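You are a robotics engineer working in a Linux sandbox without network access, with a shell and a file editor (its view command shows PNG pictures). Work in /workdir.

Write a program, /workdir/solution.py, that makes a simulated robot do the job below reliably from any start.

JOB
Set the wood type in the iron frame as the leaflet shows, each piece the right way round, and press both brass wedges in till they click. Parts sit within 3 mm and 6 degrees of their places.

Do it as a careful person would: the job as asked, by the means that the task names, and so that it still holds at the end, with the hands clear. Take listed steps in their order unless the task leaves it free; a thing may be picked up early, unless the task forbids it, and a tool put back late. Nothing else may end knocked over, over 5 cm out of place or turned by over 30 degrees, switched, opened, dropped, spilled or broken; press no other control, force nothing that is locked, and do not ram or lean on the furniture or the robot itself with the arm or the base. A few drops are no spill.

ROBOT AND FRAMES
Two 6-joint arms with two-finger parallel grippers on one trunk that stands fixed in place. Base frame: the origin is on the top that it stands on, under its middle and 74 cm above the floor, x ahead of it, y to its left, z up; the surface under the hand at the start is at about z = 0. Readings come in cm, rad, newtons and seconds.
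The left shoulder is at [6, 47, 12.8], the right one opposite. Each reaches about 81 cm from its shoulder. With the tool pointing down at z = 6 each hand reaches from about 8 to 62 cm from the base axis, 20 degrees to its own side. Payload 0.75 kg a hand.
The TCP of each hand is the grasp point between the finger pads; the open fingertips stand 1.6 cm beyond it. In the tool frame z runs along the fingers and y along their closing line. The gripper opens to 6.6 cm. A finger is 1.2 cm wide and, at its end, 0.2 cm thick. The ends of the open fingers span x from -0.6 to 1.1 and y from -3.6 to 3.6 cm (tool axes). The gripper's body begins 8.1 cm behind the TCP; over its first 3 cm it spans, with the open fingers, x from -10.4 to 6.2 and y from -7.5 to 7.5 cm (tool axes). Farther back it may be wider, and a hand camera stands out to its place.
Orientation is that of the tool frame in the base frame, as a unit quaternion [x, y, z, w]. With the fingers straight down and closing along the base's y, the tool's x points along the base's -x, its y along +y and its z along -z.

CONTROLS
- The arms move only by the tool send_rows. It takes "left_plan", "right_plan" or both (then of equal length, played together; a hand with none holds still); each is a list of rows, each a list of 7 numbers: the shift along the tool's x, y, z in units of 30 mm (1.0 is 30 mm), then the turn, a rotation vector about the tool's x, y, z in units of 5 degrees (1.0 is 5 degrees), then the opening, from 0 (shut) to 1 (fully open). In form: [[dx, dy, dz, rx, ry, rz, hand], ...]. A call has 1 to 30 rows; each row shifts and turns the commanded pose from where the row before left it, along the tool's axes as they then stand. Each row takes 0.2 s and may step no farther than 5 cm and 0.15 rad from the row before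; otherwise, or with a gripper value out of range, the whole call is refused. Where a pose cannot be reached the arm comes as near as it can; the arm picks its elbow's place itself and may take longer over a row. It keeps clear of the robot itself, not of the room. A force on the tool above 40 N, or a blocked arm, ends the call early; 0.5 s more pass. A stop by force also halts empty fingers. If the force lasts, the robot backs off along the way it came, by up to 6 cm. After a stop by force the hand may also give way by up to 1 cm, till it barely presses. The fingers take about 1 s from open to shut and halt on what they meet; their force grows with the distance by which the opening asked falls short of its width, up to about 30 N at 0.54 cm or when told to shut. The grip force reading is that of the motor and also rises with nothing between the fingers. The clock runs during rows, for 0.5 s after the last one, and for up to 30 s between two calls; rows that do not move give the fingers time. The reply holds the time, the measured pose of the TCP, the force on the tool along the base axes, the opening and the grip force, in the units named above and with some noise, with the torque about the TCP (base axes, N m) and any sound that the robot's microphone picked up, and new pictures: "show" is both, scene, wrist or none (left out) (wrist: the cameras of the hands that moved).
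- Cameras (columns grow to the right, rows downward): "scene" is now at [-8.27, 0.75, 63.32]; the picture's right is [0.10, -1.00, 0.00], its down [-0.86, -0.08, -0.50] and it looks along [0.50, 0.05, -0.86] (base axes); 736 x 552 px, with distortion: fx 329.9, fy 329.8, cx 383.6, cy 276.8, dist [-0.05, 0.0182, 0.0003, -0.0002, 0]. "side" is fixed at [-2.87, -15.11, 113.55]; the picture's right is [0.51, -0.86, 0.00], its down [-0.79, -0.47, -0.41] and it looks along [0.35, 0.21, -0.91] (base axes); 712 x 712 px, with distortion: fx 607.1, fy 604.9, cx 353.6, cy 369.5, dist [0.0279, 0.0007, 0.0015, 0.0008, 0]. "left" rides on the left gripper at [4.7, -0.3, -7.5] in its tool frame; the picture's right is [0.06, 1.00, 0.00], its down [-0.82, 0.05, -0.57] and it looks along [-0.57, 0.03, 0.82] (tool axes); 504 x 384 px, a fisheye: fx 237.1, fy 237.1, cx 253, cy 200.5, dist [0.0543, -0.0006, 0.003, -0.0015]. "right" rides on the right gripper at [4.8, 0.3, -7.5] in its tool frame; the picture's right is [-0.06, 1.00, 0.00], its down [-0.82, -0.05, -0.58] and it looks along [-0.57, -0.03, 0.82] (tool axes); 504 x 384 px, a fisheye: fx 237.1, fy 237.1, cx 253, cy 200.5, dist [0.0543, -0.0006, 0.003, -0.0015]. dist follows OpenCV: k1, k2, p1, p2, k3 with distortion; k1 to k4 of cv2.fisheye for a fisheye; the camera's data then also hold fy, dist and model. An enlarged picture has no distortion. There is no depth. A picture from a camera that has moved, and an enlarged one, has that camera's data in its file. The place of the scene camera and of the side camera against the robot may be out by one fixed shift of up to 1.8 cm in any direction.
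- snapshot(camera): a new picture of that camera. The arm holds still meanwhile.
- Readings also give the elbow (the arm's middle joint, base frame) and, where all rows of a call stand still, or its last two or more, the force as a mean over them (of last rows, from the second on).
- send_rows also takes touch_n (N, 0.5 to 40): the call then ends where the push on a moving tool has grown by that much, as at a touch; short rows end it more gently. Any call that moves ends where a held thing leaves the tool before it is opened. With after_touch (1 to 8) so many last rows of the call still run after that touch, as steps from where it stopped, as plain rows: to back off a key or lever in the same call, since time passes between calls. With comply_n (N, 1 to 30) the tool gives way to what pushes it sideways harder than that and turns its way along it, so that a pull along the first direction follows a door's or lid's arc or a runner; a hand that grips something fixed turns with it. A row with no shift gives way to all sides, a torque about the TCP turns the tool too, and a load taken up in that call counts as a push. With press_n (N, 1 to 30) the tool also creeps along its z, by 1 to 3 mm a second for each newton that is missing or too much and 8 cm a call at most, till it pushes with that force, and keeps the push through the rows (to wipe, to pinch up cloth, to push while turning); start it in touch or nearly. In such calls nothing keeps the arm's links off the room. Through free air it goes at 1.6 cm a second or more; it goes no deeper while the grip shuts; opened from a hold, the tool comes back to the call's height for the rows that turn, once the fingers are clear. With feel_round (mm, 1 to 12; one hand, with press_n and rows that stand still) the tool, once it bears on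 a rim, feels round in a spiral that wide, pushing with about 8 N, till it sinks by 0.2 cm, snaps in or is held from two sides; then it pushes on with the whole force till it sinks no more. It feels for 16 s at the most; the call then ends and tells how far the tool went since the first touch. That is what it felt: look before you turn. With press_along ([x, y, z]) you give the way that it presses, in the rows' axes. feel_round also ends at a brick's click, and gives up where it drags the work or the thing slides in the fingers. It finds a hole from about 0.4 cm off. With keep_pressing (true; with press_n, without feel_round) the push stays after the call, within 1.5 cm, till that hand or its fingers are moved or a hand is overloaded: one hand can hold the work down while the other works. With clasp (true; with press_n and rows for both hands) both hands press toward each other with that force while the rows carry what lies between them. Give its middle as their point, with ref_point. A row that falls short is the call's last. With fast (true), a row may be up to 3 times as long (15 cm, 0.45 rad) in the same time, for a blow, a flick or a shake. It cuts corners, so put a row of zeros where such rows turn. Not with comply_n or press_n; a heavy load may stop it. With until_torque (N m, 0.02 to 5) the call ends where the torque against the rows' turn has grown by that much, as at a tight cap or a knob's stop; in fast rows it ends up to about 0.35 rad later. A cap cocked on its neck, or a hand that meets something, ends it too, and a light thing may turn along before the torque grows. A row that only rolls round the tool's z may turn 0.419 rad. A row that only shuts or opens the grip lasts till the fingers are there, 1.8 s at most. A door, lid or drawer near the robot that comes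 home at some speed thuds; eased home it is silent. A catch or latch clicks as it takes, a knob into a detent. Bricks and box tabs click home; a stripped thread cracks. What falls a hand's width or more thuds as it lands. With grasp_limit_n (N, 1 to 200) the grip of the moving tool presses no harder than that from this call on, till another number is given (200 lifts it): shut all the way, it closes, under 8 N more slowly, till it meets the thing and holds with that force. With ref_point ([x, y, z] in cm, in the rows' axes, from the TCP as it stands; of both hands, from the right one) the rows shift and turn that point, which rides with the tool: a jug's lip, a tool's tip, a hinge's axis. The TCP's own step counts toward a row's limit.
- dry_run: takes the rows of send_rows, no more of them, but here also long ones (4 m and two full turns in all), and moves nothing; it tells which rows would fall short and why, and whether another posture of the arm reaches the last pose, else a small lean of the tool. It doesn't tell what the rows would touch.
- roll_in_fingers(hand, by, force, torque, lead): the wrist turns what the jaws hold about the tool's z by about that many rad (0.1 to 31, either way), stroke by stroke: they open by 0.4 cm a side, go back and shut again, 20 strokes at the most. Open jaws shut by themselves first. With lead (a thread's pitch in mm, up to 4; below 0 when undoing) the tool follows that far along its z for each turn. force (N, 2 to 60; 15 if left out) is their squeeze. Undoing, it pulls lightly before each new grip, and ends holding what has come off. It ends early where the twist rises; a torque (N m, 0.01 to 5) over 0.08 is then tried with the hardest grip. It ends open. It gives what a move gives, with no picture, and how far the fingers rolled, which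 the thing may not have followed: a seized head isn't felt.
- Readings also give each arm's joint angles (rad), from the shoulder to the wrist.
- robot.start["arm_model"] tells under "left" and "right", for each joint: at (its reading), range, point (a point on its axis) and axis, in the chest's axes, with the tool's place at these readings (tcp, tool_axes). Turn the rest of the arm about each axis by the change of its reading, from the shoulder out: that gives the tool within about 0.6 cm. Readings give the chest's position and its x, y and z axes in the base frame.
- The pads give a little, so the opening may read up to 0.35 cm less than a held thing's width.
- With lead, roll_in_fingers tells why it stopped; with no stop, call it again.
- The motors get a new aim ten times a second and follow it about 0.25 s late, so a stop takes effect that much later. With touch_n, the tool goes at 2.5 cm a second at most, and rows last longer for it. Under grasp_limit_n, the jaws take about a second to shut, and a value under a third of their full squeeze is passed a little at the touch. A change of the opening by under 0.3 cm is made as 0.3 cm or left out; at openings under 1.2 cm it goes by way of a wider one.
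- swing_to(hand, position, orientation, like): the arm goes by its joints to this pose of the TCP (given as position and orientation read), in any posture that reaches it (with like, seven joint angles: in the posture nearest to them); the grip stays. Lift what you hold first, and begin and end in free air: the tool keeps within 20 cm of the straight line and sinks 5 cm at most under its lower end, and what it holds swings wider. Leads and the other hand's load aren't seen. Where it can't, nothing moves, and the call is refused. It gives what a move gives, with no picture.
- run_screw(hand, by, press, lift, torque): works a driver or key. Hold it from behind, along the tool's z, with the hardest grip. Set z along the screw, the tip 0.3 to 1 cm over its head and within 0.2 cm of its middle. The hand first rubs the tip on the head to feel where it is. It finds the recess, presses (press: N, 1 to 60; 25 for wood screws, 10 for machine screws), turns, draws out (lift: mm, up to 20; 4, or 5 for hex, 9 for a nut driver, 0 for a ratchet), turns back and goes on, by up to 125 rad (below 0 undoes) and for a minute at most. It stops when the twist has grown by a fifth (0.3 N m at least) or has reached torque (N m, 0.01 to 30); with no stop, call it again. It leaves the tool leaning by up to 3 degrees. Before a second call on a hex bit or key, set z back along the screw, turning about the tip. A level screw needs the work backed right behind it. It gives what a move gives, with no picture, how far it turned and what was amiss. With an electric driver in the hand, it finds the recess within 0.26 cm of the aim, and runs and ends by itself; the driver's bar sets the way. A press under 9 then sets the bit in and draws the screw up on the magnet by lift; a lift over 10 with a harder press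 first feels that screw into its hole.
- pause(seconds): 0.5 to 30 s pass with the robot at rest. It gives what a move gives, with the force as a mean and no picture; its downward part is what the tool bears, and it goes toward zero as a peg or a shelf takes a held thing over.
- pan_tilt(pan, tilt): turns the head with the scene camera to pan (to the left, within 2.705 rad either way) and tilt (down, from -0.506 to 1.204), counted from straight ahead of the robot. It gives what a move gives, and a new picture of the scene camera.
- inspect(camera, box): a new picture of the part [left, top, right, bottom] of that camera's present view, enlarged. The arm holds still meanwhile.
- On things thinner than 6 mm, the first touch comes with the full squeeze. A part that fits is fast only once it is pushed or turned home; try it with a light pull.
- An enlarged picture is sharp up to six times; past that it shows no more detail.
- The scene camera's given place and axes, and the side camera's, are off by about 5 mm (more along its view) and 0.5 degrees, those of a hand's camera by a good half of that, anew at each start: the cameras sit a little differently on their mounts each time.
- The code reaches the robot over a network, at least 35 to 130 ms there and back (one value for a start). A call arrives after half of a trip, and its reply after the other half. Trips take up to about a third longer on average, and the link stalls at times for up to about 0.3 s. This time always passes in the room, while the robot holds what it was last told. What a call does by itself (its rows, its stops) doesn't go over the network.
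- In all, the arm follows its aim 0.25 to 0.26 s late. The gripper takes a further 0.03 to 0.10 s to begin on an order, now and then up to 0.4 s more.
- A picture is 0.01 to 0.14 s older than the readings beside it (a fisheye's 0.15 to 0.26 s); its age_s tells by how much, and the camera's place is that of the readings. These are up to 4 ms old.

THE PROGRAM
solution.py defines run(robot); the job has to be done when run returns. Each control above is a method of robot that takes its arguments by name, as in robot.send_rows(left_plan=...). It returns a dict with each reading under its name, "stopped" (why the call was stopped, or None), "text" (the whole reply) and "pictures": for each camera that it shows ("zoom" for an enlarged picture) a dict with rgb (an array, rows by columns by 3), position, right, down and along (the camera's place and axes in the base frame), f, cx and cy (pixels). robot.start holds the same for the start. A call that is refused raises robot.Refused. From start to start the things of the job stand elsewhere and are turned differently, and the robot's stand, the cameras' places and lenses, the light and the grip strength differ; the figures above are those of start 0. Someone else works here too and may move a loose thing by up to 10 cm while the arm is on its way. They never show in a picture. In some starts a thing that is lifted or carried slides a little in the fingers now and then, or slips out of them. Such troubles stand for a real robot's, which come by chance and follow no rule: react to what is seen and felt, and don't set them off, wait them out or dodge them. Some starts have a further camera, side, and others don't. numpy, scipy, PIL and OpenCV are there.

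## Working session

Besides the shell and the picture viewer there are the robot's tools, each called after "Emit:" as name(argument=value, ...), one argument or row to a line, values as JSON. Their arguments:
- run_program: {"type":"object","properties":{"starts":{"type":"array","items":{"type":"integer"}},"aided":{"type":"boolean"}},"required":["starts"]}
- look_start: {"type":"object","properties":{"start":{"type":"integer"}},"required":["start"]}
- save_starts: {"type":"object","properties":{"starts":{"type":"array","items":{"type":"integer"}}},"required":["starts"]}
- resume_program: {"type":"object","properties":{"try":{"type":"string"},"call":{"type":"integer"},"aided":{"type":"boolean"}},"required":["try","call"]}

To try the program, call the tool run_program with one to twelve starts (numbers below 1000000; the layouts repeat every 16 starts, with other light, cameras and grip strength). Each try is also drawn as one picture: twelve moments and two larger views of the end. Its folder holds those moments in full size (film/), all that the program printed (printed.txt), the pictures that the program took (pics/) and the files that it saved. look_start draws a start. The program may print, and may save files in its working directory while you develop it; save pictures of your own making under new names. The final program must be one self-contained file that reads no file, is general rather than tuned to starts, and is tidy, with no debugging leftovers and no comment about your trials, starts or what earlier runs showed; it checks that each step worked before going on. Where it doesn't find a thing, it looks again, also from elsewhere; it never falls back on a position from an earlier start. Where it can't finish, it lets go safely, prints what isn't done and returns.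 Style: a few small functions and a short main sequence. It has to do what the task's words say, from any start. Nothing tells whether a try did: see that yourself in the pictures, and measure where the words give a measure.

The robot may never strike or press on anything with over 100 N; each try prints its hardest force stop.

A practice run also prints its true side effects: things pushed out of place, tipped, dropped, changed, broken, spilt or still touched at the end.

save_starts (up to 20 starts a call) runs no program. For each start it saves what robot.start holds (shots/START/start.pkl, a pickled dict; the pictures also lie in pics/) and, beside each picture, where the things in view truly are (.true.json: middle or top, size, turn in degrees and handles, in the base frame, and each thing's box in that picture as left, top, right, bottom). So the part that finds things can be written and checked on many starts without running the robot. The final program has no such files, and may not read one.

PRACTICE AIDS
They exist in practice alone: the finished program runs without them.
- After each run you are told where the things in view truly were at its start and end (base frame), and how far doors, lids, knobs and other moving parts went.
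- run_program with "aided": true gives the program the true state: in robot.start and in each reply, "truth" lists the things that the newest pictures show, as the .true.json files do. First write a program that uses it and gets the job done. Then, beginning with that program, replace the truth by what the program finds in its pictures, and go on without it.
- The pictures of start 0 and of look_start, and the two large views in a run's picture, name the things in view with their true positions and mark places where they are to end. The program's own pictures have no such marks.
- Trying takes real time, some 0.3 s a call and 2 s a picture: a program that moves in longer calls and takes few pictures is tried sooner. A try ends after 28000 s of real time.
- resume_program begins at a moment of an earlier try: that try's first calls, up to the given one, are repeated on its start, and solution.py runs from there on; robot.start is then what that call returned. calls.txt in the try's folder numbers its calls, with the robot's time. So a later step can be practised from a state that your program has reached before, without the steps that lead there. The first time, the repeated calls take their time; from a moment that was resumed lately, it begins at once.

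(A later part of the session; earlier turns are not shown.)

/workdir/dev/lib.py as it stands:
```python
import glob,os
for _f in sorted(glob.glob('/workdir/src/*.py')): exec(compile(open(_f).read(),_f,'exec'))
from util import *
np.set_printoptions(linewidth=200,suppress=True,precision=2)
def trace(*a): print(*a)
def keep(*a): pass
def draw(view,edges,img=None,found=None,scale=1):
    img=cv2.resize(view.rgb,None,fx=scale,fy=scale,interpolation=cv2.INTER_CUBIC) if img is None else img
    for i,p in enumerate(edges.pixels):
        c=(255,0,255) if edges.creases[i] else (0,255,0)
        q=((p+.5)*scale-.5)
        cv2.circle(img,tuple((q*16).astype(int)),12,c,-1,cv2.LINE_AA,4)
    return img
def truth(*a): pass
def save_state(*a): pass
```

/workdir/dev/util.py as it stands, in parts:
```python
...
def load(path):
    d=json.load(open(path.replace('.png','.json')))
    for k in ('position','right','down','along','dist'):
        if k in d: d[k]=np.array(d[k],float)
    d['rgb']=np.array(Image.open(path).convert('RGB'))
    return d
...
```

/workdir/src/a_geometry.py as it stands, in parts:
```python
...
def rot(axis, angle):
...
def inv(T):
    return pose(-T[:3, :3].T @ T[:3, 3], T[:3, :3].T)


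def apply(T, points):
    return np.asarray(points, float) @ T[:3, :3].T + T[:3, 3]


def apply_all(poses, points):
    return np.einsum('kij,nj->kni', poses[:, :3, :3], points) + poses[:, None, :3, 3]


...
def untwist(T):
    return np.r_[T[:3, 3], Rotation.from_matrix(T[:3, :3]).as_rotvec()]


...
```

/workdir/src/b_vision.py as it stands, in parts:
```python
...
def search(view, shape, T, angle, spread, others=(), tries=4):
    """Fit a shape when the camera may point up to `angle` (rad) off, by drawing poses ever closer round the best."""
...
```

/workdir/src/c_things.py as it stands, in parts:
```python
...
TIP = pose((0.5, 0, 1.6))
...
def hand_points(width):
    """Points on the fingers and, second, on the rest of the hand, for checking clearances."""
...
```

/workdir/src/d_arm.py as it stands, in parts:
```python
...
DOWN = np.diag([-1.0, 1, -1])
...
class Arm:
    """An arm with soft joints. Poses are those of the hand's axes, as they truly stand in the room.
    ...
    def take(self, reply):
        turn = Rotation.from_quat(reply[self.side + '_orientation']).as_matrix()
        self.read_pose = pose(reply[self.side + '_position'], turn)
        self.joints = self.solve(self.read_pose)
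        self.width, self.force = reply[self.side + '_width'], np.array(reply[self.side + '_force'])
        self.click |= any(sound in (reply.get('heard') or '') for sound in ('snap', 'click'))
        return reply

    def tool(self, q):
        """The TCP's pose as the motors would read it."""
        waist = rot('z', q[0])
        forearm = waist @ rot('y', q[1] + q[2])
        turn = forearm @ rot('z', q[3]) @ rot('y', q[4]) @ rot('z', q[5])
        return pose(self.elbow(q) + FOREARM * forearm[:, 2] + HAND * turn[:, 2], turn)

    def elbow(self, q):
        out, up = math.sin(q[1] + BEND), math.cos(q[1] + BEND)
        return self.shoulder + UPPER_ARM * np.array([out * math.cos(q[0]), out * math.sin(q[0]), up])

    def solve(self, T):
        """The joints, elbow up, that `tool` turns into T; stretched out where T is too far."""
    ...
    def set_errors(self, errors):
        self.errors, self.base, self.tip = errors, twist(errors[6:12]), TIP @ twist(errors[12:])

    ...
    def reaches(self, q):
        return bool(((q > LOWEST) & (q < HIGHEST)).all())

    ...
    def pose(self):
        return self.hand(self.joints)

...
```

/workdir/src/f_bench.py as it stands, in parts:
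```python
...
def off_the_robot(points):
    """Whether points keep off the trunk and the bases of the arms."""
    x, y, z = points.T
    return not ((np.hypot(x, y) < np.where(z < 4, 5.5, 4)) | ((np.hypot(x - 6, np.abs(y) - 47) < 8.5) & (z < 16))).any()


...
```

```bash
cd /workdir && export OMP_NUM_THREADS=1 && cat > dev/t_body.py <<'E'
import pickle,glob,re,numpy as np
np.set_printoptions(precision=2,suppress=True,linewidth=200)
seen=0
for f in sorted(glob.glob('/workdir/runs/*/log.pkl')):
    try: L=pickle.load(open(f,'rb'))
    except Exception as e: continue
    for i,(n,kw,r) in enumerate(L):
        t=r.get('text','')
        if 'body' in t or 'out of reach' in t:
            side='left' if 'left_plan' in kw else 'right'
            m=[l for l in t.split('\n') if 'body' in l or 'out of reach' in l]
            print(f.split('/')[-2],i,side,np.array(r[side+'_position']),np.array(r.get(side+'_joint angles',[])),m[0][:230])
E
python dev/t_body.py | cut -c1-380 | tail -40
```

```text
012_start0 207 right [17.98  6.04  3.59] [ 1.33  0.53  0.    1.51  0.09  0.73 -0.34] right hand out of reach, approached as far as the arm can: row 1 (row 1: the arm can't take that pose from this posture; short by 0.0 cm and 0.052 rad)
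013_start0 437 right [ 33.69 -45.71   4.14] [-0.26  0.25  0.    2.06  0.44  1.36  3.05] right hand out of reach, approached as far as the arm can: row 4 (row 4: joint 6 at its end (1 is at the shoulder); short by 0.8 cm and 0.017 rad)
019_start14 516 left [24.25 39.62  3.22] [ 0.92 -0.17  0.    2.62 -0.66  0.97 -0.82] left hand out of reach, approached as far as the arm can: row 4 (row 4: the arm would meet the robot's body; short by 0.3 cm and 0.0 rad)
019_start14 517 left [24.24 39.63  3.21] [ 0.92 -0.17  0.    2.62 -0.66  0.97 -0.82] left hand out of reach, approached as far as the arm can: row 1 (row 1: the arm would meet the robot's body; short by 0.4 cm and 0.017 rad)
021_start29 421 right [ 11.61 -33.36   5.07] [ 1.23 -0.49  0.    2.66 -0.04  1.02 -1.55] right hand out of reach, approached as far as the arm can: row 10 (row 10: the arm would meet the robot's body; short by 0.4 cm and 0.0 rad)
021_start29 437 right [ 12.29 -33.64   5.13] [ 1.16 -0.49  0.    2.67 -0.03  1.02  1.52] right hand out of reach, approached as far as the arm can: row 10 (row 10: the arm would meet the robot's body; short by 0.4 cm and 0.0 rad)
035_start204 490 left [13.05  3.16  3.35] [ 1.69  0.31  0.    2.15 -1.45  0.66  2.14] left hand out of reach, approached as far as the arm can: row 3 (row 3: the arm would meet the robot's body; short by 0.6 cm and 0.017 rad)
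040_start13 809 right [ 12.53 -33.81   5.5 ] [ 1.16 -0.51  0.    2.66 -0.04  1.04  1.51] right hand out of reach, approached as far as the arm can: row 9 (row 9: the arm would meet the robot's body; short by 0.5 cm and 0.0 rad)
040_start13 842 right [ 11.98 -37.82  10.78] [ 1.13 -0.56  0.    2.53 -0.07  1.48  0.02] right hand out of reach, approached as far as the arm can: row 30 (row 30: the arm would meet the robot's body; short by 0.6 cm and 0.017 rad)
040_start13 876 right [ 12.08 -37.77  10.82] [ 1.12 -0.56  0.    2.52 -0.07  1.48  0.02] stopped in row 29 (right hand): the arm was blocked (arm near the robot's body); the commanded pose is now the measured one
040_start13 911 right [ 11.86 -37.77  10.65] [ 1.13 -0.56  0.    2.53 -0.07  1.47  0.01] right hand out of reach, approached as far as the arm can: row 29 (row 29: the arm would meet the robot's body; short by 0.3 cm and 0.017 rad)
040_start13 947 right [ 11.52 -37.43  10.19] [ 1.16 -0.55  0.    2.54 -0.07  1.45  0.01] right hand out of reach, approached as far as the arm can: row 30 (row 30: the arm would meet the robot's body; short by 0.6 cm and 0.017 rad)
040_start13 985 right [ 11.95 -37.76  10.85] [ 1.13 -0.56  0.    2.52 -0.07  1.48  0.02] stopped in row 29 (right hand): the arm was blocked (arm near the robot's body); the commanded pose is now the measured one
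040_start13 1024 right [ 11.91 -37.71  10.55] [ 1.14 -0.56  0.    2.53 -0.07  1.46  0.01] right hand out of reach, approached as far as the arm can: row 29 (row 29: the arm would meet the robot's body; short by 0.3 cm and 0.017 rad)
040_start13 1070 right [ 11.66 -37.4   10.07] [ 1.16 -0.54  0.    2.54 -0.07  1.45  0.01] right hand out of reach, approached as far as the arm can: row 30 (row 30: the arm would meet the robot's body; short by 0.6 cm and 0.017 rad)
040_start13 1108 right [ 11.89 -37.78  10.67] [ 1.13 -0.56  0.    2.53 -0.07  1.47  0.01] right hand out of reach, approached as far as the arm can: row 30 (row 30: the arm would meet the robot's body; short by 0.6 cm and 0.017 rad)
```

```bash
cd /workdir && cat dev/build.py && cat dev/tail_p8.py && cat src/a_geometry.py | sed -n 1,70p
```

```text
import sys,glob,re
tail=sys.argv[1] if len(sys.argv)>1 else 'dev'
parts=[open(f).read().rstrip()+'\n' for f in sorted(glob.glob('/workdir/src/*.py'))]
s='\n\n'.join(parts)
if tail=='final':
    s=''.join(l for l in s.splitlines(True) if not l.rstrip().endswith('#D'))
else:
    s+='\n\n'+open('/workdir/dev/tail_base.py').read()
    if tail!='dev': s+='\n\n'+open(f'/workdir/dev/tail_{tail}.py').read()
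open('/workdir/solution.py','w').write(s)
compile(s,'solution.py','exec'); print('built',len(s.splitlines()),'lines')
import os
if os.path.exists('/workdir/dev/resume.txt'): os.remove('/workdir/dev/resume.txt')
if len(sys.argv)>3:
    open('/workdir/dev/resume.txt','w').write(f'/workdir/runs/{sys.argv[2]}/states.pkl'); open('/workdir/dev/resume_call.txt','w').write(sys.argv[3])
# probe: the near stick is let go 0.8 off its wall
_entry=entry
def entry(bench,piece,seat,way):
    free,touch=_entry(bench,piece,seat,way)
    if piece.name=='near stick': touch=touch[:3]
    return free,touch
_sp=set_piece
def set_piece(bench,piece):
    if piece.name=='K block': raise KeyboardInterrupt
    _sp(bench,piece)
_run8=run
def run(robot):
    try: _run8(robot)
    except KeyboardInterrupt: pass
# ---------------------------------------------------------------- poses and solids

def rot(axis, angle):
    c, s = math.cos(angle), math.sin(angle)
    if axis == 'x':
        return np.array([[1, 0, 0], [0, c, -s], [0, s, c]])
    if axis == 'y':
        return np.array([[c, 0, s], [0, 1, 0], [-s, 0, c]])
    return np.array([[c, -s, 0], [s, c, 0], [0, 0, 1]])


def pose(position=(0, 0, 0), turn=np.eye(3)):
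    T = np.eye(4)
    T[:3, :3], T[:3, 3] = turn, position
    return T


def flat(x, y, z, yaw=0.0):
    return pose((x, y, z), rot('z', yaw))


def raised(T, height):
    return pose((0, 0, height)) @ T


def swivelled(T, yaw):
    return pose(T[:3, 3], rot('z', yaw) @ T[:3, :3])


def inv(T):
    return pose(-T[:3, :3].T @ T[:3, 3], T[:3, :3].T)


def apply(T, points):
    return np.asarray(points, float) @ T[:3, :3].T + T[:3, 3]


def apply_all(poses, points):
    return np.einsum('kij,nj->kni', poses[:, :3, :3], points) + poses[:, None, :3, 3]


def twist(v):
    """The pose of a shift (cm) and a rotation vector (rad), or those of many."""
    T = np.tile(np.eye(4), (*v.shape[:-1], 1, 1))
    T[..., :3, 3], T[..., :3, :3] = v[..., :3], Rotation.from_rotvec(v[..., 3:]).as_matrix()
    return T


def untwist(T):
    return np.r_[T[:3, 3], Rotation.from_matrix(T[:3, :3]).as_rotvec()]


def yaw_of(T):
    return np.arctan2(T[1, 0], T[0, 0])


def wrap(angle, period=2 * np.pi):
    return (angle + period / 2) % period - period / 2


def unit(v):
    return v / np.maximum(np.linalg.norm(v, axis=-1, keepdims=True), 1e-9)


class Solid:
    """A convex solid of one material: its corners, face planes and edges."""

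    def __init__(self, corners, material):
        self.corners, self.material = np.array(corners, float), material
        planes = np.unique(ConvexHull(self.corners).equations.round(6), axis=0)
```

```bash
cd /workdir && cat > dev/tail_p9.py <<'E'
# probe: map where the robot refuses to meet its own body
def run(robot):
    rng=np.random.default_rng(1); out=[]
    arms=[Arm(robot,s) for s in ('left','right')]
    for arm in arms:
        T=pose((30,arm.shoulder[1]*0.75,22),DOWN)
        arm.take(robot.swing_to(hand=arm.side,position=list(T[:3,3]),orientation=list(Rotation.from_matrix(T[:3,:3]).as_quat())))
        arm.T0=T
        if arm.side=='left': continue
    n=0
    while n<NPROBE:
        arm=arms[n%2]; s=np.sign(arm.shoulder[1])
        th=rng.uniform(-1.2,1.7); d=np.array([math.cos(th),-s*math.sin(th),0]); z=rng.choice([rng.uniform(2,8),rng.uniform(2,20)])
        lean=rng.choice([0,rng.uniform(-0.9,0.9)]); turn=rot('z',rng.uniform(-np.pi,np.pi))@DOWN@rot('y',lean)@rot('x',rng.choice([0,0,rng.uniform(-.4,.4)]))
        Ts=[pose(arm.shoulder*(1,1,0)+d*r+(0,0,z),turn) for r in np.arange(34,5,-1.)]
        qs=[arm.solve(T) for T in Ts]
        if not arm.reaches(qs[0]) or abs(qs[0][5])>2.6: continue
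        k=next((i for i,q in enumerate(qs) if not arm.reaches(q)),len(qs))
        Ts=Ts[:k]
        q0=arm.solve(arm.T0); mid=arm.tool((q0+qs[0])/2)
        seq=[arm.T0,mid]+Ts[:28]
        rows=[]
        for A,B in zip(seq,seq[1:]):
            st=untwist(inv(A)@B); rows.append([*st[:3]/3,*st[3:]/np.radians(5),1.0])
        try: r=robot.dry_run(**{arm.side+'_plan':rows}); t=r['text']
        except robot.Refused as e: t='REFUSED '+str(e)
        if n<6: print(t); print({k:v for k,v in r.items() if k!='text'})
        out.append((arm.side,seq[1:],t)); n+=1
    pickle.dump(out,open('dry.pkl','wb'))
NPROBE=900
E
python dev/build.py p9
```

```text
built 2098 lines
```

Emit:
run_program(
  starts=[13],
)

```text
start 13: the program ran to its end; ended at 103 s after 902 calls; force stops 0; side effects: none; picture: runs/041_start13/film.png
truly, at the start (base frame, cm): star type block middle [18.0, 12.2, 1.2], turned 102.0 degrees; letter s type block middle [13.2, 30.3, 1.2], turned 135.0 degrees; letter k type block middle [43.8, -11.0, 1.2], turned -11.0 degrees; letter n type block middle [33.7, 18.9, 1.2], turned -18.0 degrees; letter a type block middle [40.2, 48.0, 1.2], turned 140.0 degrees; letter h type block middle [16.8, -9.2, 1.2], turned 154.0 degrees; letter t type block middle [23.3, 23.3, 1.2], turned 147.0 degrees; heart type block middle [43.4, -1.0, 1.2], turned 10.0 degrees; diamond border strip middle [34.8, -20.5, 1.2], turned 4.0 degrees; spacing stick middle [28.2, -27.4, 0.7], turned -14.0 degrees; spacing stick middle [35.2, -41.8, 0.7], turned -15.0 degrees; long brass wedge middle [10.9, -32.6, 0.9], turned -18.0 degrees; short brass wedge middle [31.4, -34.9, 0.9], turned 106.0 degrees; leaflet middle [58.3, -19.8, 13.3],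 turned -89.0 degrees; type layout card middle [57.5, 26.1, 10.7], turned -85.0 degrees
truly, at the end (base frame, cm): star type block middle [18.0, 12.2, 1.2], turned 102.0 degrees; letter s type block middle [13.2, 30.3, 1.2], turned 135.0 degrees; letter k type block middle [43.8, -11.0, 1.2], turned -11.0 degrees; letter n type block middle [33.7, 18.9, 1.2], turned -18.0 degrees; letter a type block middle [40.2, 48.0, 1.2], turned 140.0 degrees; letter h type block middle [16.8, -9.2, 1.2], turned 154.0 degrees; letter t type block middle [23.3, 23.3, 1.2], turned 147.0 degrees; heart type block middle [43.4, -1.0, 1.2], turned 10.0 degrees; diamond border strip middle [34.8, -20.5, 1.2], turned 4.0 degrees; spacing stick middle [28.2, -27.4, 0.7], turned -14.0 degrees; spacing stick middle [35.2, -41.8, 0.7], turned -15.0 degrees; long brass wedge middle [10.9, -32.6, 0.9], turned -18.0 degrees; short brass wedge middle [31.4, -34.9, 0.9], turned 106.0 degrees; type layout card middle [57.5, 26.1, 10.7], turned -85.0 degrees; leaflet middle [58.3, -19.8, 13.3], turned -89.0 degrees; ink pad middle [56.5, -56.0, 0.8], turned -82.0 degrees
rad about the base axes)
{'stopped': None, 'left hand would fall short': "row 21 (row 21: the arm would meet the robot's body; short by 1.1 cm and 0.0 rad; no clear posture reaches the last pose from here; it does with the tool turned by [-0.07, 0.244, -0.07] rad about the base axes)", 'pictures': {}}
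right hand would fall short: row 19, 20, 21, 22, 23, 24, 25, 26 (row 19: the arm would meet the robot's body; short by 0.8 cm and 0.0 rad; no clear posture reaches the last pose from here)
{'stopped': None, 'right hand would fall short': "row 19, 20, 21, 22, 23, 24, 25, 26 (row 19: the arm would meet the robot's body; short by 0.8 cm and 0.0 rad; no clear posture reaches the last pose from here)", 'pictures': {}}
left hand would fall short: row 22, 23, 24, 25, 26, 27, 28, 29 (row 22: the arm would meet the robot's body; short by 0.7 cm and 0.0 rad; no clear posture reaches the last pose from here)
{'stopped': None, 'left hand would fall short': "row 22, 23, 24, 25, 26, 27, 28, 29 (row 22: the arm would meet the robot's body; short by 0.7 cm and 0.0 rad; no clear posture reaches the last pose from here)", 'pictures': {}}
right hand would fall short: row 23, 24, 25, 26, 27, 28, 29 (row 23: the arm would meet the robot's body; short by 0.4 cm and 0.0 rad; no clear posture reaches the last pose from here)
{'stopped': None, 'right hand would fall short': "row 23, 24, 25, 26, 27, 28, 29 (row 23: the arm would meet the robot's body; short by 0.4 cm and 0.0 rad; no clear posture reaches the last pose from here)", 'pictures': {}}
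left hand would fall short: row 18, 19, 20, 21, 22, 23, 24, 25, 26, 27 (row 18: the arm would meet the robot's body; short by 1.3 cm and 0.0 rad; no clear posture reaches the last pose from here)
{'stopped': None, 'left hand would fall short': "row 18, 19, 20, 21, 22, 23, 24, 25, 26, 27 (row 18: the arm would meet the robot's body; short by 1.3 cm and 0.0 rad; no clear posture reaches the last pose from here)", 'pictures': {}}
right hand would fall short: row 28, 29 (row 28: the arm would meet the robot's body; short by 0.6 cm and 0.0 rad; no clear posture reaches the last pose from here; it does with the tool turned by [-0.017, 0.262, 0.0] rad about the base axes)
{'stopped': None, 'right hand would fall short': "row 28, 29 (row 28: the arm would meet the robot's body; short by 0.6 cm and 0.0 rad; no clear posture reaches the last pose from here; it does with the tool turned by [-0.017, 0.262, 0.0] rad about the base axes)", 'pictures': {}}
```

```bash
cd /workdir/dev && export OMP_NUM_THREADS=1 && cat > t_dry.py <<'E'
from lib import *
import pickle,re
D=pickle.load(open('/workdir/runs/041_start13/dry.pkl','rb'))
class A(Arm):
    def __init__(s,side):
        s.side=side; s.shoulder=np.array([6,47 if side=='left' else -47,12.8]); s.set_errors(np.zeros(18))
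arms={s:A(s) for s in('left','right')}
S=[]  # (arm,T,ok,probe)
from collections import Counter
why=Counter()
for n,(side,seq,t) in enumerate(D):
    m=re.search(r"fall short: row ([\d, ]+) \(row (\d+): (.*?);",t)
    if not m: bad=len(seq)+1; why[t[:40]]+=1
    else:
        bad=int(m[2]); why[m[3]]+=1
        if 'body' not in m[3] or bad<3: continue
    for k in range(2,min(bad,len(seq))+1):
        S.append((arms[side],seq[k-1],k<bad,n))
print(why)
pickle.dump([(a.side,T,ok,n) for a,T,ok,n in S],open('dry_set.pkl','wb'))
def feats(arm,T):
    q=arm.solve(T); H=T@TIP
    f,b=(apply(H,p) for p in hand_points(6.6))
    P=np.vstack([f,b]); r=np.hypot(*(P-arm.shoulder)[:,:2].T)
    e=arm.elbow(q); u=e-arm.shoulder; t=np.clip((P-arm.shoulder)@u/(u@u),0,1); du=np.linalg.norm(P-arm.shoulder-t[:,None]*u,axis=1)
    i=np.argmin(np.where(P[:,2]<16,r,99)); j=du.argmin()
    return np.r_[q[1],q[2],q[4],q[5],r[i],P[i,2],i<len(f),du[j],P[j,2],off_the_robot(P)]
F=np.array([feats(a,T) for a,T,ok,n in S if not ok])
print('first bad',len(F),'allowed by current rule',F[:,-1].sum())
for row in F[F[:,-1]>0][:60]: print(row)
E
python t_dry.py
```

```text
Counter({"the arm would meet the robot's body": 736, 'every row is in reach': 163, "the arm can't take that pose from this posture": 1})
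first bad 731 allowed by current rule 238.0
[-0.33  2.68  0.81 -1.28  9.31 15.4   0.    9.32 12.95  1.  ]
[-0.08  2.58  1.2  -0.43  8.75 12.05  0.    8.78 12.05  1.  ]
[-0.15  2.73  0.83  0.5  10.38 13.23  0.   10.36 13.23  1.  ]
[-0.41  2.63  1.    1.61  9.11 13.33  0.    9.13 13.33  1.  ]
[ 0.09  2.36  1.48  0.22 11.46  5.05  1.   13.51  7.53  1.  ]
[-0.4   2.66  0.88  1.06  8.61 14.21  0.    8.67 11.76  1.  ]
[-0.38  2.62  0.96  2.07  9.13 12.89  0.    9.13 12.89  1.  ]
[-0.27  2.52  1.26 -2.17  9.08 14.2   1.    9.16 14.2   1.  ]
[-0.42  2.7   0.86  1.52  8.52 13.6   0.    8.56 13.6   1.  ]
[-0.57  2.71  0.8  -1.65  8.61 14.34  0.    8.75 14.34  1.  ]
[ 0.12  2.45  1.34  0.05 10.03  1.85  1.   11.73 11.51  1.  ]
[-0.33  2.56  1.18  0.51  9.6  14.67  0.    9.76 14.67  1.  ]
[-0.03  2.51  1.21  0.34 11.09  4.78  1.   11.35 11.57  1.  ]
[-0.83  2.63  1.34 -0.07  9.37 14.99  1.    6.45 17.29  1.  ]
[-0.03  2.63  1.18  0.49 10.06 11.99  0.    9.86 13.64  1.  ]
[-0.37  2.67  0.84 -2.23  8.89 15.95  0.    8.92 13.5   1.  ]
[-0.01  2.42  1.42 -0.03 11.36  4.59  1.   11.86 14.37  1.  ]
[-0.38  2.56  1.29  0.57  8.79 14.09  1.    8.61 16.35  1.  ]
[-0.21  2.78  0.81  1.17  8.82  8.27  0.    9.92  8.27  1.  ]
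[-0.44  2.63  0.95 -1.73  9.37 15.56  0.    9.37 13.11  1.  ]
[-0.14  2.51  1.29 -2.53  9.97  6.51  1.    9.5  17.16  1.  ]
[-0.45  2.68  0.92  1.68  8.59 14.72  0.    8.6  12.27  1.  ]
[-0.21  2.55  1.38 -2.55  9.29 14.49  1.    9.05 16.48  1.  ]
[-0.51  2.64  1.   -1.54  8.51 13.95  0.    8.58 13.95  1.  ]
[-0.14  2.56  1.25  0.04  9.81  2.71  1.    9.9  12.76  1.  ]
[-0.21  2.61  1.12  0.71  9.54 13.3   0.    9.54 13.3   1.  ]
[-0.35  2.68  0.81  0.96  8.75 15.29  0.    8.75 12.84  1.  ]
[-0.32  2.59  1.09 -1.93  9.67 13.61  0.    9.71 13.61  1.  ]
[-0.49  2.64  1.04 -1.3   8.51 14.08  0.    8.61 14.08  1.  ]
[-0.02  2.5   1.26  0.17 10.01  2.09  1.   11.18 11.93  1.  ]
[-0.16  2.56  1.43 -0.52  8.64 13.89  1.    8.28 16.15  1.  ]
[-0.36  2.68  0.83 -0.82  9.25 15.72  0.    9.26 13.27  1.  ]
[-0.27  2.66  0.93 -0.74  8.96 11.1   0.    9.05 13.39  1.  ]
[-0.36  2.71  0.92  0.32  8.59  9.6   0.    8.92 12.28  1.  ]
[-0.47  2.55  1.24  0.78  8.62 14.9   1.    8.62 17.09  1.  ]
[-0.12  2.74  0.93 -2.47  9.8   9.59  0.   10.28 12.18  1.  ]
[-0.31  2.57  1.08  1.28  9.28 14.05  0.    9.36 14.05  1.  ]
[-0.22  2.81  0.36 -1.03  8.94  7.29  0.    9.42 18.02  1.  ]
[-0.27  2.76  0.76 -2.08  8.65 11.49  0.    8.75 11.49  1.  ]
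[-0.76  2.64  1.23  0.21  9.45 15.34  1.    7.21 16.14  1.  ]
[-0.29  2.5   1.33 -0.32 10.72 15.8   0.   10.95 15.8   1.  ]
[-0.32  2.61  1.06 -0.77  8.62 13.33  0.    8.64 13.33  1.  ]
[-0.43  2.69  0.88 -0.61  9.47 14.08  0.    9.54 11.63  1.  ]
[-0.15  2.81  0.79  0.71  8.82  9.14  0.    9.55  9.14  1.  ]
[-0.23  2.7   1.1   2.46  9.43 14.5   0.    9.48 14.5   1.  ]
[-0.3   2.6   1.16 -0.19  8.95 12.63  0.    8.95 12.63  1.  ]
[-0.26  2.6   1.18 -0.92  9.01 14.79  0.    9.11 14.79  1.  ]
[-0.22  2.61  1.11  0.71  8.9  12.99  0.    8.9  12.99  1.  ]
[-0.2   2.45  1.38  0.93 10.26  7.05  1.   10.44 17.91  1.  ]
[-0.21  2.57  1.08  1.32  9.28 13.17  0.    9.28 13.17  1.  ]
[-0.11  2.54  1.23  2.28  9.42 12.2   1.    9.38 14.34  1.  ]
[-0.01  2.46  1.44 -2.82 10.28  7.71  1.    9.52 19.29  1.  ]
[-0.44  2.49  1.37  0.7   9.43 14.82  1.    9.51 18.88  1.  ]
[-0.19  2.6   1.04  2.26  8.84 12.22  0.    8.86 12.22  1.  ]
[ 0.07  2.47  1.4   2.82 10.79  7.91  1.   10.51 18.15  1.  ]
[-0.53  2.68  0.99 -0.53  9.09 14.65  0.    9.12 13.35  1.  ]
[-0.49  2.66  0.97  1.65  8.55 15.74  0.    8.56 13.29  1.  ]
[-0.14  2.49  1.4   0.18  9.12  5.3   1.   10.16 15.13  1.  ]
[-0.99  2.49  1.95 -1.18  9.84 16.67  1.    5.07 19.83  1.  ]
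[-0.27  2.7   1.12 -2.38  8.84  9.13  0.    8.87 13.46  1.  ]
```

```bash
cd /workdir/dev && export OMP_NUM_THREADS=1 && cat > t_dry2.py <<'E'
from lib import *
import pickle,re
D=pickle.load(open('/workdir/runs/041_start13/dry.pkl','rb'))
class A(Arm):
    def __init__(s,side):
        s.side=side; s.shoulder=np.array([6,47 if side=='left' else -47,12.8]); s.set_errors(np.zeros(18))
arms={s:A(s) for s in('left','right')}
B=[];OK=[]
for n,(side,seq,t) in enumerate(D):
    m=re.search(r"fall short: row ([\d, ]+) \(row (\d+): (.*?); short by ([\d.]+) cm",t)
    a=arms[side]
    if not m: OK+=[(a,T) for T in seq[-2:]]; continue
    bad=int(m[2])
    if 'body' not in m[3] or bad<4: continue
    T=(seq[bad-1]+seq[bad-2])/2
    B.append((a,T)); OK.append((a,seq[bad-2]))
def prep(L):
    T=np.array([pose(-a.shoulder*(1,1,0))@T for a,T in L]); E=np.array([a.elbow(a.solve(T))-a.shoulder*(1,1,0) for a,T in L]); return T,E
TB,EB=prep(B); TO,EO=prep(OK)
pickle.dump((TB,EB,TO,EO),open('dry_prep.pkl','wb'))
def dseg(P,a,b):
    u=b-a; t=np.clip(((P-a)*u).sum(-1)/(u*u).sum(-1),0,1); return np.linalg.norm(P-a-t[...,None]*u,axis=-1)
S=np.array([0,0,12.8])
def sd(p,T,E):
    z0,z1,ru=p[:3]; sph=p[3:].reshape(-1,4)
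    P=apply_all(T,sph[:,:3])
    d1=dseg(P,np.array([0,0,z0]),np.array([0,0,z1]))-sph[:,3]
    d2=dseg(P,S,E[:,None])-sph[:,3]+ru
    return np.minimum(d1,d2).min(1)
rng=np.random.default_rng(0)
for K in (1,2,3,4,5):
    best=None
    for it in range(25):
        p=np.r_[3,12,1.5,np.c_[rng.normal(-1,4,K),rng.normal(0,3,K),rng.uniform(-18,0,K),rng.uniform(9,14,K)].ravel()]
        r=least_squares(lambda p:np.r_[sd(p,TB,EB),np.minimum(0,sd(p,TO,EO))],p,loss='soft_l1',f_scale=.5,max_nfev=60)
        if best is None or r.cost<best.cost: best=r
    e=sd(best.x,TB,EB); print(K,best.cost,np.percentile(e,[0,1,5,50,95,99,100]),best.x[:3]); print(best.x[3:].reshape(-1,4))
E
python t_dry2.py
```

```text
1 270.23419783608927 [-3.22 -2.65 -1.88  0.32  1.82  2.8   5.3 ] [  1.5  -13.84   8.08]
[[-0.87  0.05 -6.65 18.99]]
2 167.25716042133817 [-2.01 -1.45 -1.09  0.17  1.67  3.19  9.03] [3.07 3.06 7.35]
[[-0.18  3.12 -5.53 15.8 ]
 [-0.14 -3.49 -5.09 15.29]]
3 129.5623746658202 [-2.   -1.4  -0.96  0.16  1.35  2.16  2.64] [-0.39  2.72  7.61]
[[  0.09   3.64  -3.95  14.8 ]
 [ -1.11  -0.13 -14.15  19.94]
 [ -0.04  -3.66  -3.96  14.78]]
4 123.2075730178591 [-2.04 -1.38 -0.9   0.12  1.28  2.04  2.45] [2.58 2.56 7.68]
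[[  0.12   3.64  -3.35  14.5 ]
 [ -1.25  -0.63 -14.17  19.9 ]
 [ -0.04  -3.66  -3.88  14.8 ]
 [ -0.23   3.43  -8.47  16.6 ]]
5 120.32600640419949 [-2.1  -1.33 -0.85  0.11  1.3   2.22  2.81] [-2.4   2.54  7.71]
[[ -6.73  -0.21 -13.43  15.76]
 [  0.14   3.73  -3.53  14.53]
 [ -0.16   3.37  -8.26  16.59]
 [ -0.06  -3.71  -4.44  15.07]
 [  0.13   0.35   5.06   8.93]]
```

```bash
cd /workdir/dev && export OMP_NUM_THREADS=1 && cat > t_dry3.py <<'E'
from lib import *
import pickle
TB,EB,TO,EO=pickle.load(open('dry_prep.pkl','rb'))
def dseg(P,a,b):
    u=b-a; t=np.clip(((P-a)*u).sum(-1)/((u*u).sum(-1)+1e-9),0,1); return np.linalg.norm(P-a-t[...,None]*u,axis=-1)
S=np.array([0,0,12.8])
f,b=hand_points(6.6)
def pts(T): return apply_all(T@TIP,f),apply_all(T@TIP,b)
PB,PO=pts(TB),pts(TO)
def sd(p,P,E):
    x0,z0,z1,rf,rb,uf,ub=p
    a,c=np.array([x0,0,z0]),np.array([x0,0,z1])
    return np.min([dseg(P[0],a,c).min(1)-rf,dseg(P[1],a,c).min(1)-rb,dseg(P[0],S,E[:,None]).min(1)-uf,dseg(P[1],S,E[:,None]).min(1)-ub],axis=0)
for p in ([0,2,3,11,11,6,6],[0,0,12,9,9,5,5],[0,2,8,11,9,8,7]):
    r=least_squares(lambda p:np.r_[sd(p,PB,EB),np.minimum(0,sd(p,PO,EO))],p,loss='soft_l1',f_scale=.5,max_nfev=30)
    e=sd(r.x,PB,EB); print(r.cost,np.percentile(e,[0,1,5,50,95,99,100]),r.x)
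# spheres with sphere obstacle(s)
def sd2(p,T,E):
    c1=np.array([p[0],0,p[1]]); c2=np.array([0,0,p[2]]); sph=p[5:].reshape(-1,4)
    sph=np.vstack([sph,sph*(1,-1,1,1)])
    P=apply_all(T,sph[:,:3])
    return np.min([np.linalg.norm(P-c1,axis=-1)-sph[:,3],np.linalg.norm(P-c2,axis=-1)-sph[:,3]+p[3],dseg(P,S,E[:,None])-sph[:,3]+p[4]],axis=0).min(1)
rng=np.random.default_rng(0)
for K in (2,3,4):
    best=None
    for it in range(20):
        p=np.r_[0,3,12,5,7,np.c_[rng.normal(-1,4,K),rng.normal(0,3,K),rng.uniform(-18,0,K),rng.uniform(13,18,K)].ravel()]
        r=least_squares(lambda p:np.r_[sd2(p,TB,EB),np.minimum(0,sd2(p,TO,EO))],p,loss='soft_l1',f_scale=.5,max_nfev=60)
        if best is None or r.cost<best.cost: best=r
    e=sd2(best.x,TB,EB); print(K,best.cost,np.percentile(e,[0,1,5,50,95,99,100]),best.x[:5]); print(best.x[5:].reshape(-1,4))
E
python t_dry3.py
```

```text
175.65254960153666 [-2.54 -1.94 -1.42  0.23  1.27  1.69  2.59] [ 0.64  0.94  0.95 12.12 10.52  4.15  4.25]
174.844730565434 [-2.65 -2.08 -1.4   0.22  1.28  1.68  2.67] [   0.56 -762.83    0.54   12.36   10.77    4.19    4.18]
175.227302483251 [-2.62 -2.05 -1.41  0.19  1.25  1.68  2.63] [ 0.58  0.73  0.67 12.29 10.66  4.17  4.15]
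2 122.45586710510479 [-1.8  -1.35 -0.94  0.15  1.29  2.15  2.6 ] [  0.55   3.24 -10.75  -8.06   7.05]
[[  0.02  -3.73  -4.08  14.25]
 [ -1.15   0.   -13.92  19.04]]
3 113.55957179841052 [-1.85 -1.31 -0.86  0.12  1.27  2.05  2.27] [  0.52   2.57  72.56 -23.06   7.39]
[[ -9.58   1.57 -12.1   12.28]
 [  0.03  -3.66  -3.18  14.13]
 [ -0.19  -3.58  -8.01  16.07]]
4 106.7252469361891 [-1.78 -1.29 -0.88  0.11  1.19  2.04  2.3 ] [ 0.48  2.53 23.12 35.98  7.34]
[[ -4.38  -6.66   0.39   8.37]
 [ -0.24  -3.62  -8.    16.09]
 [ -9.73   1.69 -12.01  12.13]
 [  0.71  -4.19  -2.53  13.27]]
```

```bash
cd /workdir/dev && export OMP_NUM_THREADS=1 && cat > t_dry4.py <<'E'
from lib import *
import pickle
TB,EB,TO,EO=pickle.load(open('dry_prep.pkl','rb'))
def dseg(P,a,b):
    u=b-a; t=np.clip(((P-a)*u).sum(-1)/((u*u).sum(-1)+1e-9),0,1); return np.linalg.norm(P-a-t[...,None]*u,axis=-1)
S=np.array([0,0,12.8])
f,b=hand_points(6.6)
def pts(T): return apply_all(T@TIP,f),apply_all(T@TIP,b)
PB,PO=pts(TB),pts(TO)
def dbox(P,hx,hy,top):
    d=np.stack([np.abs(P[...,0])-hx,np.abs(P[...,1])-hy,P[...,2]-top],-1)
    return np.linalg.norm(np.maximum(d,0),axis=-1)+np.minimum(d.max(-1),0)
def sd(p,P,E):
    hx,hy,top,rf,rb,sf,sb,uf,ub=p
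    return np.min([dbox(P[0],hx,hy,top).min(1)-rf,dbox(P[1],hx,hy,top).min(1)-rb,np.linalg.norm(P[0]-S,axis=-1).min(1)-sf,np.linalg.norm(P[1]-S,axis=-1).min(1)-sb,dseg(P[0],S,E[:,None]).min(1)-uf,dseg(P[1],S,E[:,None]).min(1)-ub],axis=0)
for p in ([7,7,7,3,3,8,8,4,4],[9,9,6,2,2,8,8,4,4],[4,4,4,7,7,8,8,4,4]):
    r=least_squares(lambda p:np.r_[sd(p,PB,EB),np.minimum(0,sd(p,PO,EO))],p,loss='soft_l1',f_scale=.5,max_nfev=30)
    e=sd(r.x,PB,EB); print(r.cost,np.percentile(e,[0,1,5,50,95,99,100]),r.x)
def sd2(p,T,E):
    sph=p[5:].reshape(-1,4)
    sph=np.vstack([sph,sph*(1,-1,1,1)])
    P=apply_all(T,sph[:,:3])
    return np.min([dbox(P,*p[:3])-sph[:,3],np.linalg.norm(P-S,axis=-1)-sph[:,3]-p[3],dseg(P,S,E[:,None])-sph[:,3]-p[4]],axis=0).min(1)
rng=np.random.default_rng(0)
for K in (2,3,4):
    best=None
    for it in range(20):
        p=np.r_[7,7,7,5,3,np.c_[rng.normal(-1,4,K),rng.normal(0,3,K),rng.uniform(-18,0,K),rng.uniform(4,9,K)].ravel()]
        r=least_squares(lambda p:np.r_[sd2(p,TB,EB),np.minimum(0,sd2(p,TO,EO))],p,loss='soft_l1',f_scale=.5,max_nfev=60)
        if best is None or r.cost<best.cost: best=r
    e=sd2(best.x,TB,EB); print(K,best.cost,np.percentile(e,[0,1,5,50,95,99,100]),best.x[:5]); print(best.x[5:].reshape(-1,4))
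E
python t_dry4.py
```

```text
130.641980738655 [-1.82 -1.56 -0.97  0.13  1.38  1.88  2.16] [ 4.96  4.07  4.66  6.09  4.85 -8.3   2.74  4.24  4.09]
135.14221745704097 [-1.48 -1.26 -0.95  0.22  1.34  1.78  2.36] [1002.41 1001.4  1000.92 -992.39 -993.08    3.19    4.39    4.38    4.44]
130.6419801379892 [-1.83 -1.56 -0.97  0.13  1.38  1.88  2.16] [ 4.96  4.07  4.65  6.1   4.86 -8.29  2.08  4.24  4.09]
2 113.97729173474862 [-1.92 -1.26 -0.89  0.1   1.35  1.95  4.12] [ 2.69  2.05  4.6  -4.56 -4.23]
[[ -0.82  -2.34 -10.9   14.38]
 [  0.02  -3.7   -3.35  11.06]]
3 99.30494843387159 [-1.51 -1.1  -0.76  0.09  1.26  1.69  2.36] [ 2.82  2.17  4.43 -6.57 -4.12]
[[ -0.21  -3.69  -8.05  12.66]
 [  0.02   3.64  -2.88  10.76]
 [-11.3    2.67 -11.42   7.61]]
4 97.2088900713799 [-1.5  -1.09 -0.76  0.08  1.24  1.67  2.36] [  2.86   2.21   4.48 -13.34  -4.06]
[[  0.02   3.65  -2.87  10.69]
 [ -0.23   3.78  -7.87  12.47]
 [ 12.92   2.06  -7.94   2.16]
 [-11.31   2.68 -11.42   7.54]]
```

```bash
cd /workdir/dev && export OMP_NUM_THREADS=1 && cat > t_dry5.py <<'E'
from lib import *
import pickle,glob
TB,EB,TO,EO=pickle.load(open('dry_prep.pkl','rb'))
class A(Arm):
    def __init__(s,side):
        s.side=side; s.shoulder=np.array([6,47 if side=='left' else -47,12.8]); s.set_errors(np.zeros(18))
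arms={s:A(s) for s in('left','right')}
def dseg(P,a,b):
    u=b-a; t=np.clip(((P-a)*u).sum(-1)/((u*u).sum(-1)+1e-9),0,1); return np.linalg.norm(P-a-t[...,None]*u,axis=-1)
S=np.array([0,0,12.8])
ev=[];near=[]
for f in sorted(glob.glob('/workdir/runs/0[1-4]*/log.pkl')):
    try: L=pickle.load(open(f,'rb'))
    except Exception as e: continue
    for i,(n,kw,r) in enumerate(L):
        if n!='send_rows': continue
        side='left' if 'left_plan' in kw else 'right'; a=arms[side]
        if side+'_position' not in r: continue
        T=pose(r[side+'_position'],Rotation.from_quat(r[side+'_orientation']).as_matrix())
        if np.hypot(*(T[:2,3]-a.shoulder[:2]))>22: continue
        q=a.solve(T); rec=(f.split('/')[-2],i,pose(-a.shoulder*(1,1,0))@T,a.elbow(q)-a.shoulder*(1,1,0),r[side+'_width'],q)
        (ev if "robot's body" in r['text'] else near).append(rec)
pickle.dump((ev,near),open('dry_real.pkl','wb'))
def show(rec):
    name,i,T,E,w,q=rec
    f,b=(apply(T@TIP,p) for p in hand_points(round(w,1)))
    c=np.array([.6,0,.8]); sp=apply(T,[(0,3.7,-4.08),(0,-3.7,-4.08)]); 
    return np.array([w,*q[1:3],q[4],q[5],np.linalg.norm(f-c,axis=1).min()-12.2,np.linalg.norm(b-c,axis=1).min()-10.6,dseg(np.vstack([f,b]),S,E).min()-4.2,np.linalg.norm(b-S,axis=1).min(),np.linalg.norm(sp-(.55,0,3.24),axis=1).min()-14.25,np.linalg.norm(apply(T,(-1.15,0,-13.92))-(.55,0,3.24))-19.04])
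for r in ev: print(r[0],r[1],show(r))
print(len(near))
X=np.array([show(r) for r in near]); k=np.argsort(X[:,-2:].min(1))[:25]
for j in k: print(near[j][0],near[j][1],X[j])
E
python t_dry5.py
```

```text
019_start14 516 [ 5.8  -0.17  2.62  0.97  0.82  1.32  2.99  7.29 11.57  1.24  2.99]
019_start14 517 [ 5.8  -0.17  2.62  0.97  0.82  1.32  2.99  7.29 11.58  1.23  3.  ]
021_start29 421 [ 3.79 -0.49  2.66  1.02 -1.55  0.36  4.22  3.56  7.76 -1.59  2.95]
021_start29 437 [ 3.79 -0.49  2.67  1.02  1.53  0.35  4.23  3.58  7.78 -1.59  3.  ]
040_start13 809 [ 3.8  -0.51  2.66  1.04  1.51  0.38  4.53  3.6   7.8  -1.45  3.24]
040_start13 842 [ 6.55 -0.56  2.53  1.47  0.02  0.47  8.67  4.33  9.13  2.24  6.82]
040_start13 876 [ 6.55 -0.56  2.53  1.47  0.02  0.57  8.73  4.42  9.22  2.33  6.9 ]
040_start13 911 [ 6.55 -0.56  2.53  1.47  0.02  0.41  8.54  4.26  9.02  2.17  6.7 ]
040_start13 947 [ 6.55 -0.54  2.54  1.45  0.01  0.24  8.23  4.23  8.91  2.01  6.47]
040_start13 985 [ 6.59 -0.56  2.53  1.48  0.02  0.59  8.76  4.4   9.22  2.35  6.9 ]
040_start13 1024 [ 6.59 -0.56  2.53  1.46  0.02  0.38  8.5   4.3   9.05  2.14  6.68]
040_start13 1070 [ 6.59 -0.54  2.54  1.44  0.01  0.2   8.15  4.26  8.9   1.96  6.43]
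040_start13 1108 [ 6.55 -0.56  2.53  1.47  0.01  0.42  8.6   4.3   9.09  2.19  6.74]
5031
039_start236 523 [ 2.13 -0.35  2.69  0.74  1.64  2.    2.46  5.76  9.96 -0.39  1.91]
035_start204 466 [ 3.8  -0.35  2.69  0.74  1.67  1.23  2.44  5.79  9.99 -0.36  1.89]
036_start220 424 [ 3.82 -0.36  2.69  0.75  1.64  1.29  2.59  5.79  9.99 -0.35  2.02]
039_start236 522 [ 3.8  -0.36  2.69  0.74  1.64  1.27  2.46  5.77  9.97 -0.32  1.91]
036_start220 425 [ 3.82 -0.36  2.69  0.74  1.64  1.32  2.53  5.82 10.02 -0.3   1.98]
017_start12 458 [ 2.13 -0.37  2.69  0.75  1.64  2.18  2.64  5.71  9.91 -0.28  2.05]
036_start220 426 [ 2.12 -0.35  2.69  0.74  1.66  2.15  2.59  5.86 10.06 -0.26  2.03]
035_start204 468 [ 2.15 -0.34  2.69  0.73  1.66  2.1   2.5   5.9  10.1  -0.26  1.93]
016_start6 500 [ 2.14 -0.31  2.65  0.84 -1.41  1.97  2.88  5.61  9.81 -0.26  3.  ]
035_start204 467 [ 3.8  -0.34  2.69  0.73  1.66  1.35  2.51  5.91 10.11 -0.25  1.94]
020_start28 515 [ 2.15 -0.38  2.69  0.76  1.66  2.24  2.76  5.67  9.87 -0.24  2.18]
016_start6 499 [ 3.79 -0.31  2.65  0.84 -1.41  1.25  2.9   5.6   9.8  -0.24  3.02]
017_start12 457 [ 3.8  -0.38  2.69  0.76  1.64  1.47  2.74  5.73  9.93 -0.22  2.15]
020_start28 514 [ 3.78 -0.38  2.68  0.77  1.66  1.51  2.82  5.69  9.89 -0.18  2.24]
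039_start236 521 [ 3.8  -0.36  2.69  0.74  1.64  1.47  2.65  5.9  10.1  -0.17  2.07]
036_start220 423 [ 3.82 -0.36  2.69  0.74  1.65  1.52  2.72  5.9  10.1  -0.14  2.12]
035_start204 465 [ 3.8  -0.35  2.69  0.73  1.67  1.38  2.5   5.84 10.05 -0.11  2.03]
024_start44 582 [ 2.14 -0.35  2.69  0.74 -1.44  2.17  2.56  5.74  9.94 -0.11  2.42]
024_start44 581 [ 3.81 -0.36  2.69  0.74 -1.45  1.47  2.62  5.8  10.   -0.09  2.42]
036_start220 420 [ 3.82 -0.4   2.66  0.83  1.64  1.88  3.6   5.8  10.   -0.06  2.91]
035_start204 463 [ 3.8  -0.4   2.67  0.8   1.66  1.84  3.34  5.81 10.01 -0.01  2.68]
039_start236 519 [ 3.8  -0.41  2.67  0.82  1.63  1.96  3.6   5.77  9.97  0.01  2.87]
039_start236 518 [ 3.8  -0.41  2.67  0.82  1.62  1.98  3.59  5.79  9.99  0.05  2.88]
032_start5 150 [ 6.56  0.07  2.53  1.26 -2.77  0.61  3.53  6.7  10.98  0.06  3.41]
035_start204 462 [ 3.8  -0.41  2.67  0.8   1.66  1.95  3.43  5.85 10.05  0.09  2.77]
```

```bash
cd /workdir/dev && export OMP_NUM_THREADS=1 && cat > t_dry6.py <<'E'
from lib import *
import pickle
TB,EB,TO,EO=pickle.load(open('dry_prep.pkl','rb'))
ev,near=pickle.load(open('dry_real.pkl','rb'))
def ok(T,w,rf,rb,cyl):
    f,b=(apply(T@TIP,p) for p in hand_points(round(w,1))); c=np.array([.6,0,.8]); P=np.vstack([f,b])
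    return np.linalg.norm(f-c,axis=1).min()>rf and np.linalg.norm(b-c,axis=1).min()>rb and not ((np.hypot(*P[:,:2].T)<cyl)&(P[:,2]<16)).any()
for a in ((0,0,8.5),(13,0,8.5),(13.2,0,8.5),(13.2,12,8.5),(13.2,12,0),(13,12.5,0),(13,13,0),(13.4,12,8.5),(13.6,12,8.5)):
    print(a,'boundary allowed %.2f'%np.mean([ok(T,6.6,*a) for T in TB]),'real events allowed',sum(ok(r[2],r[4],*a) for r in ev),'real fine refused',sum(not ok(r[2],r[4],*a) for r in near))
E
python t_dry6.py
```

```text
(0, 0, 8.5) boundary allowed 0.43 real events allowed 10 real fine refused 20
(13, 0, 8.5) boundary allowed 0.11 real events allowed 2 real fine refused 83
(13.2, 0, 8.5) boundary allowed 0.08 real events allowed 2 real fine refused 110
(13.2, 12, 8.5) boundary allowed 0.07 real events allowed 2 real fine refused 110
(13.2, 12, 0) boundary allowed 0.16 real events allowed 2 real fine refused 103
(13, 12.5, 0) boundary allowed 0.22 real events allowed 2 real fine refused 123
(13, 13, 0) boundary allowed 0.21 real events allowed 2 real fine refused 163
(13.4, 12, 8.5) boundary allowed 0.04 real events allowed 2 real fine refused 131
(13.6, 12, 8.5) boundary allowed 0.02 real events allowed 0 real fine refused 157
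```

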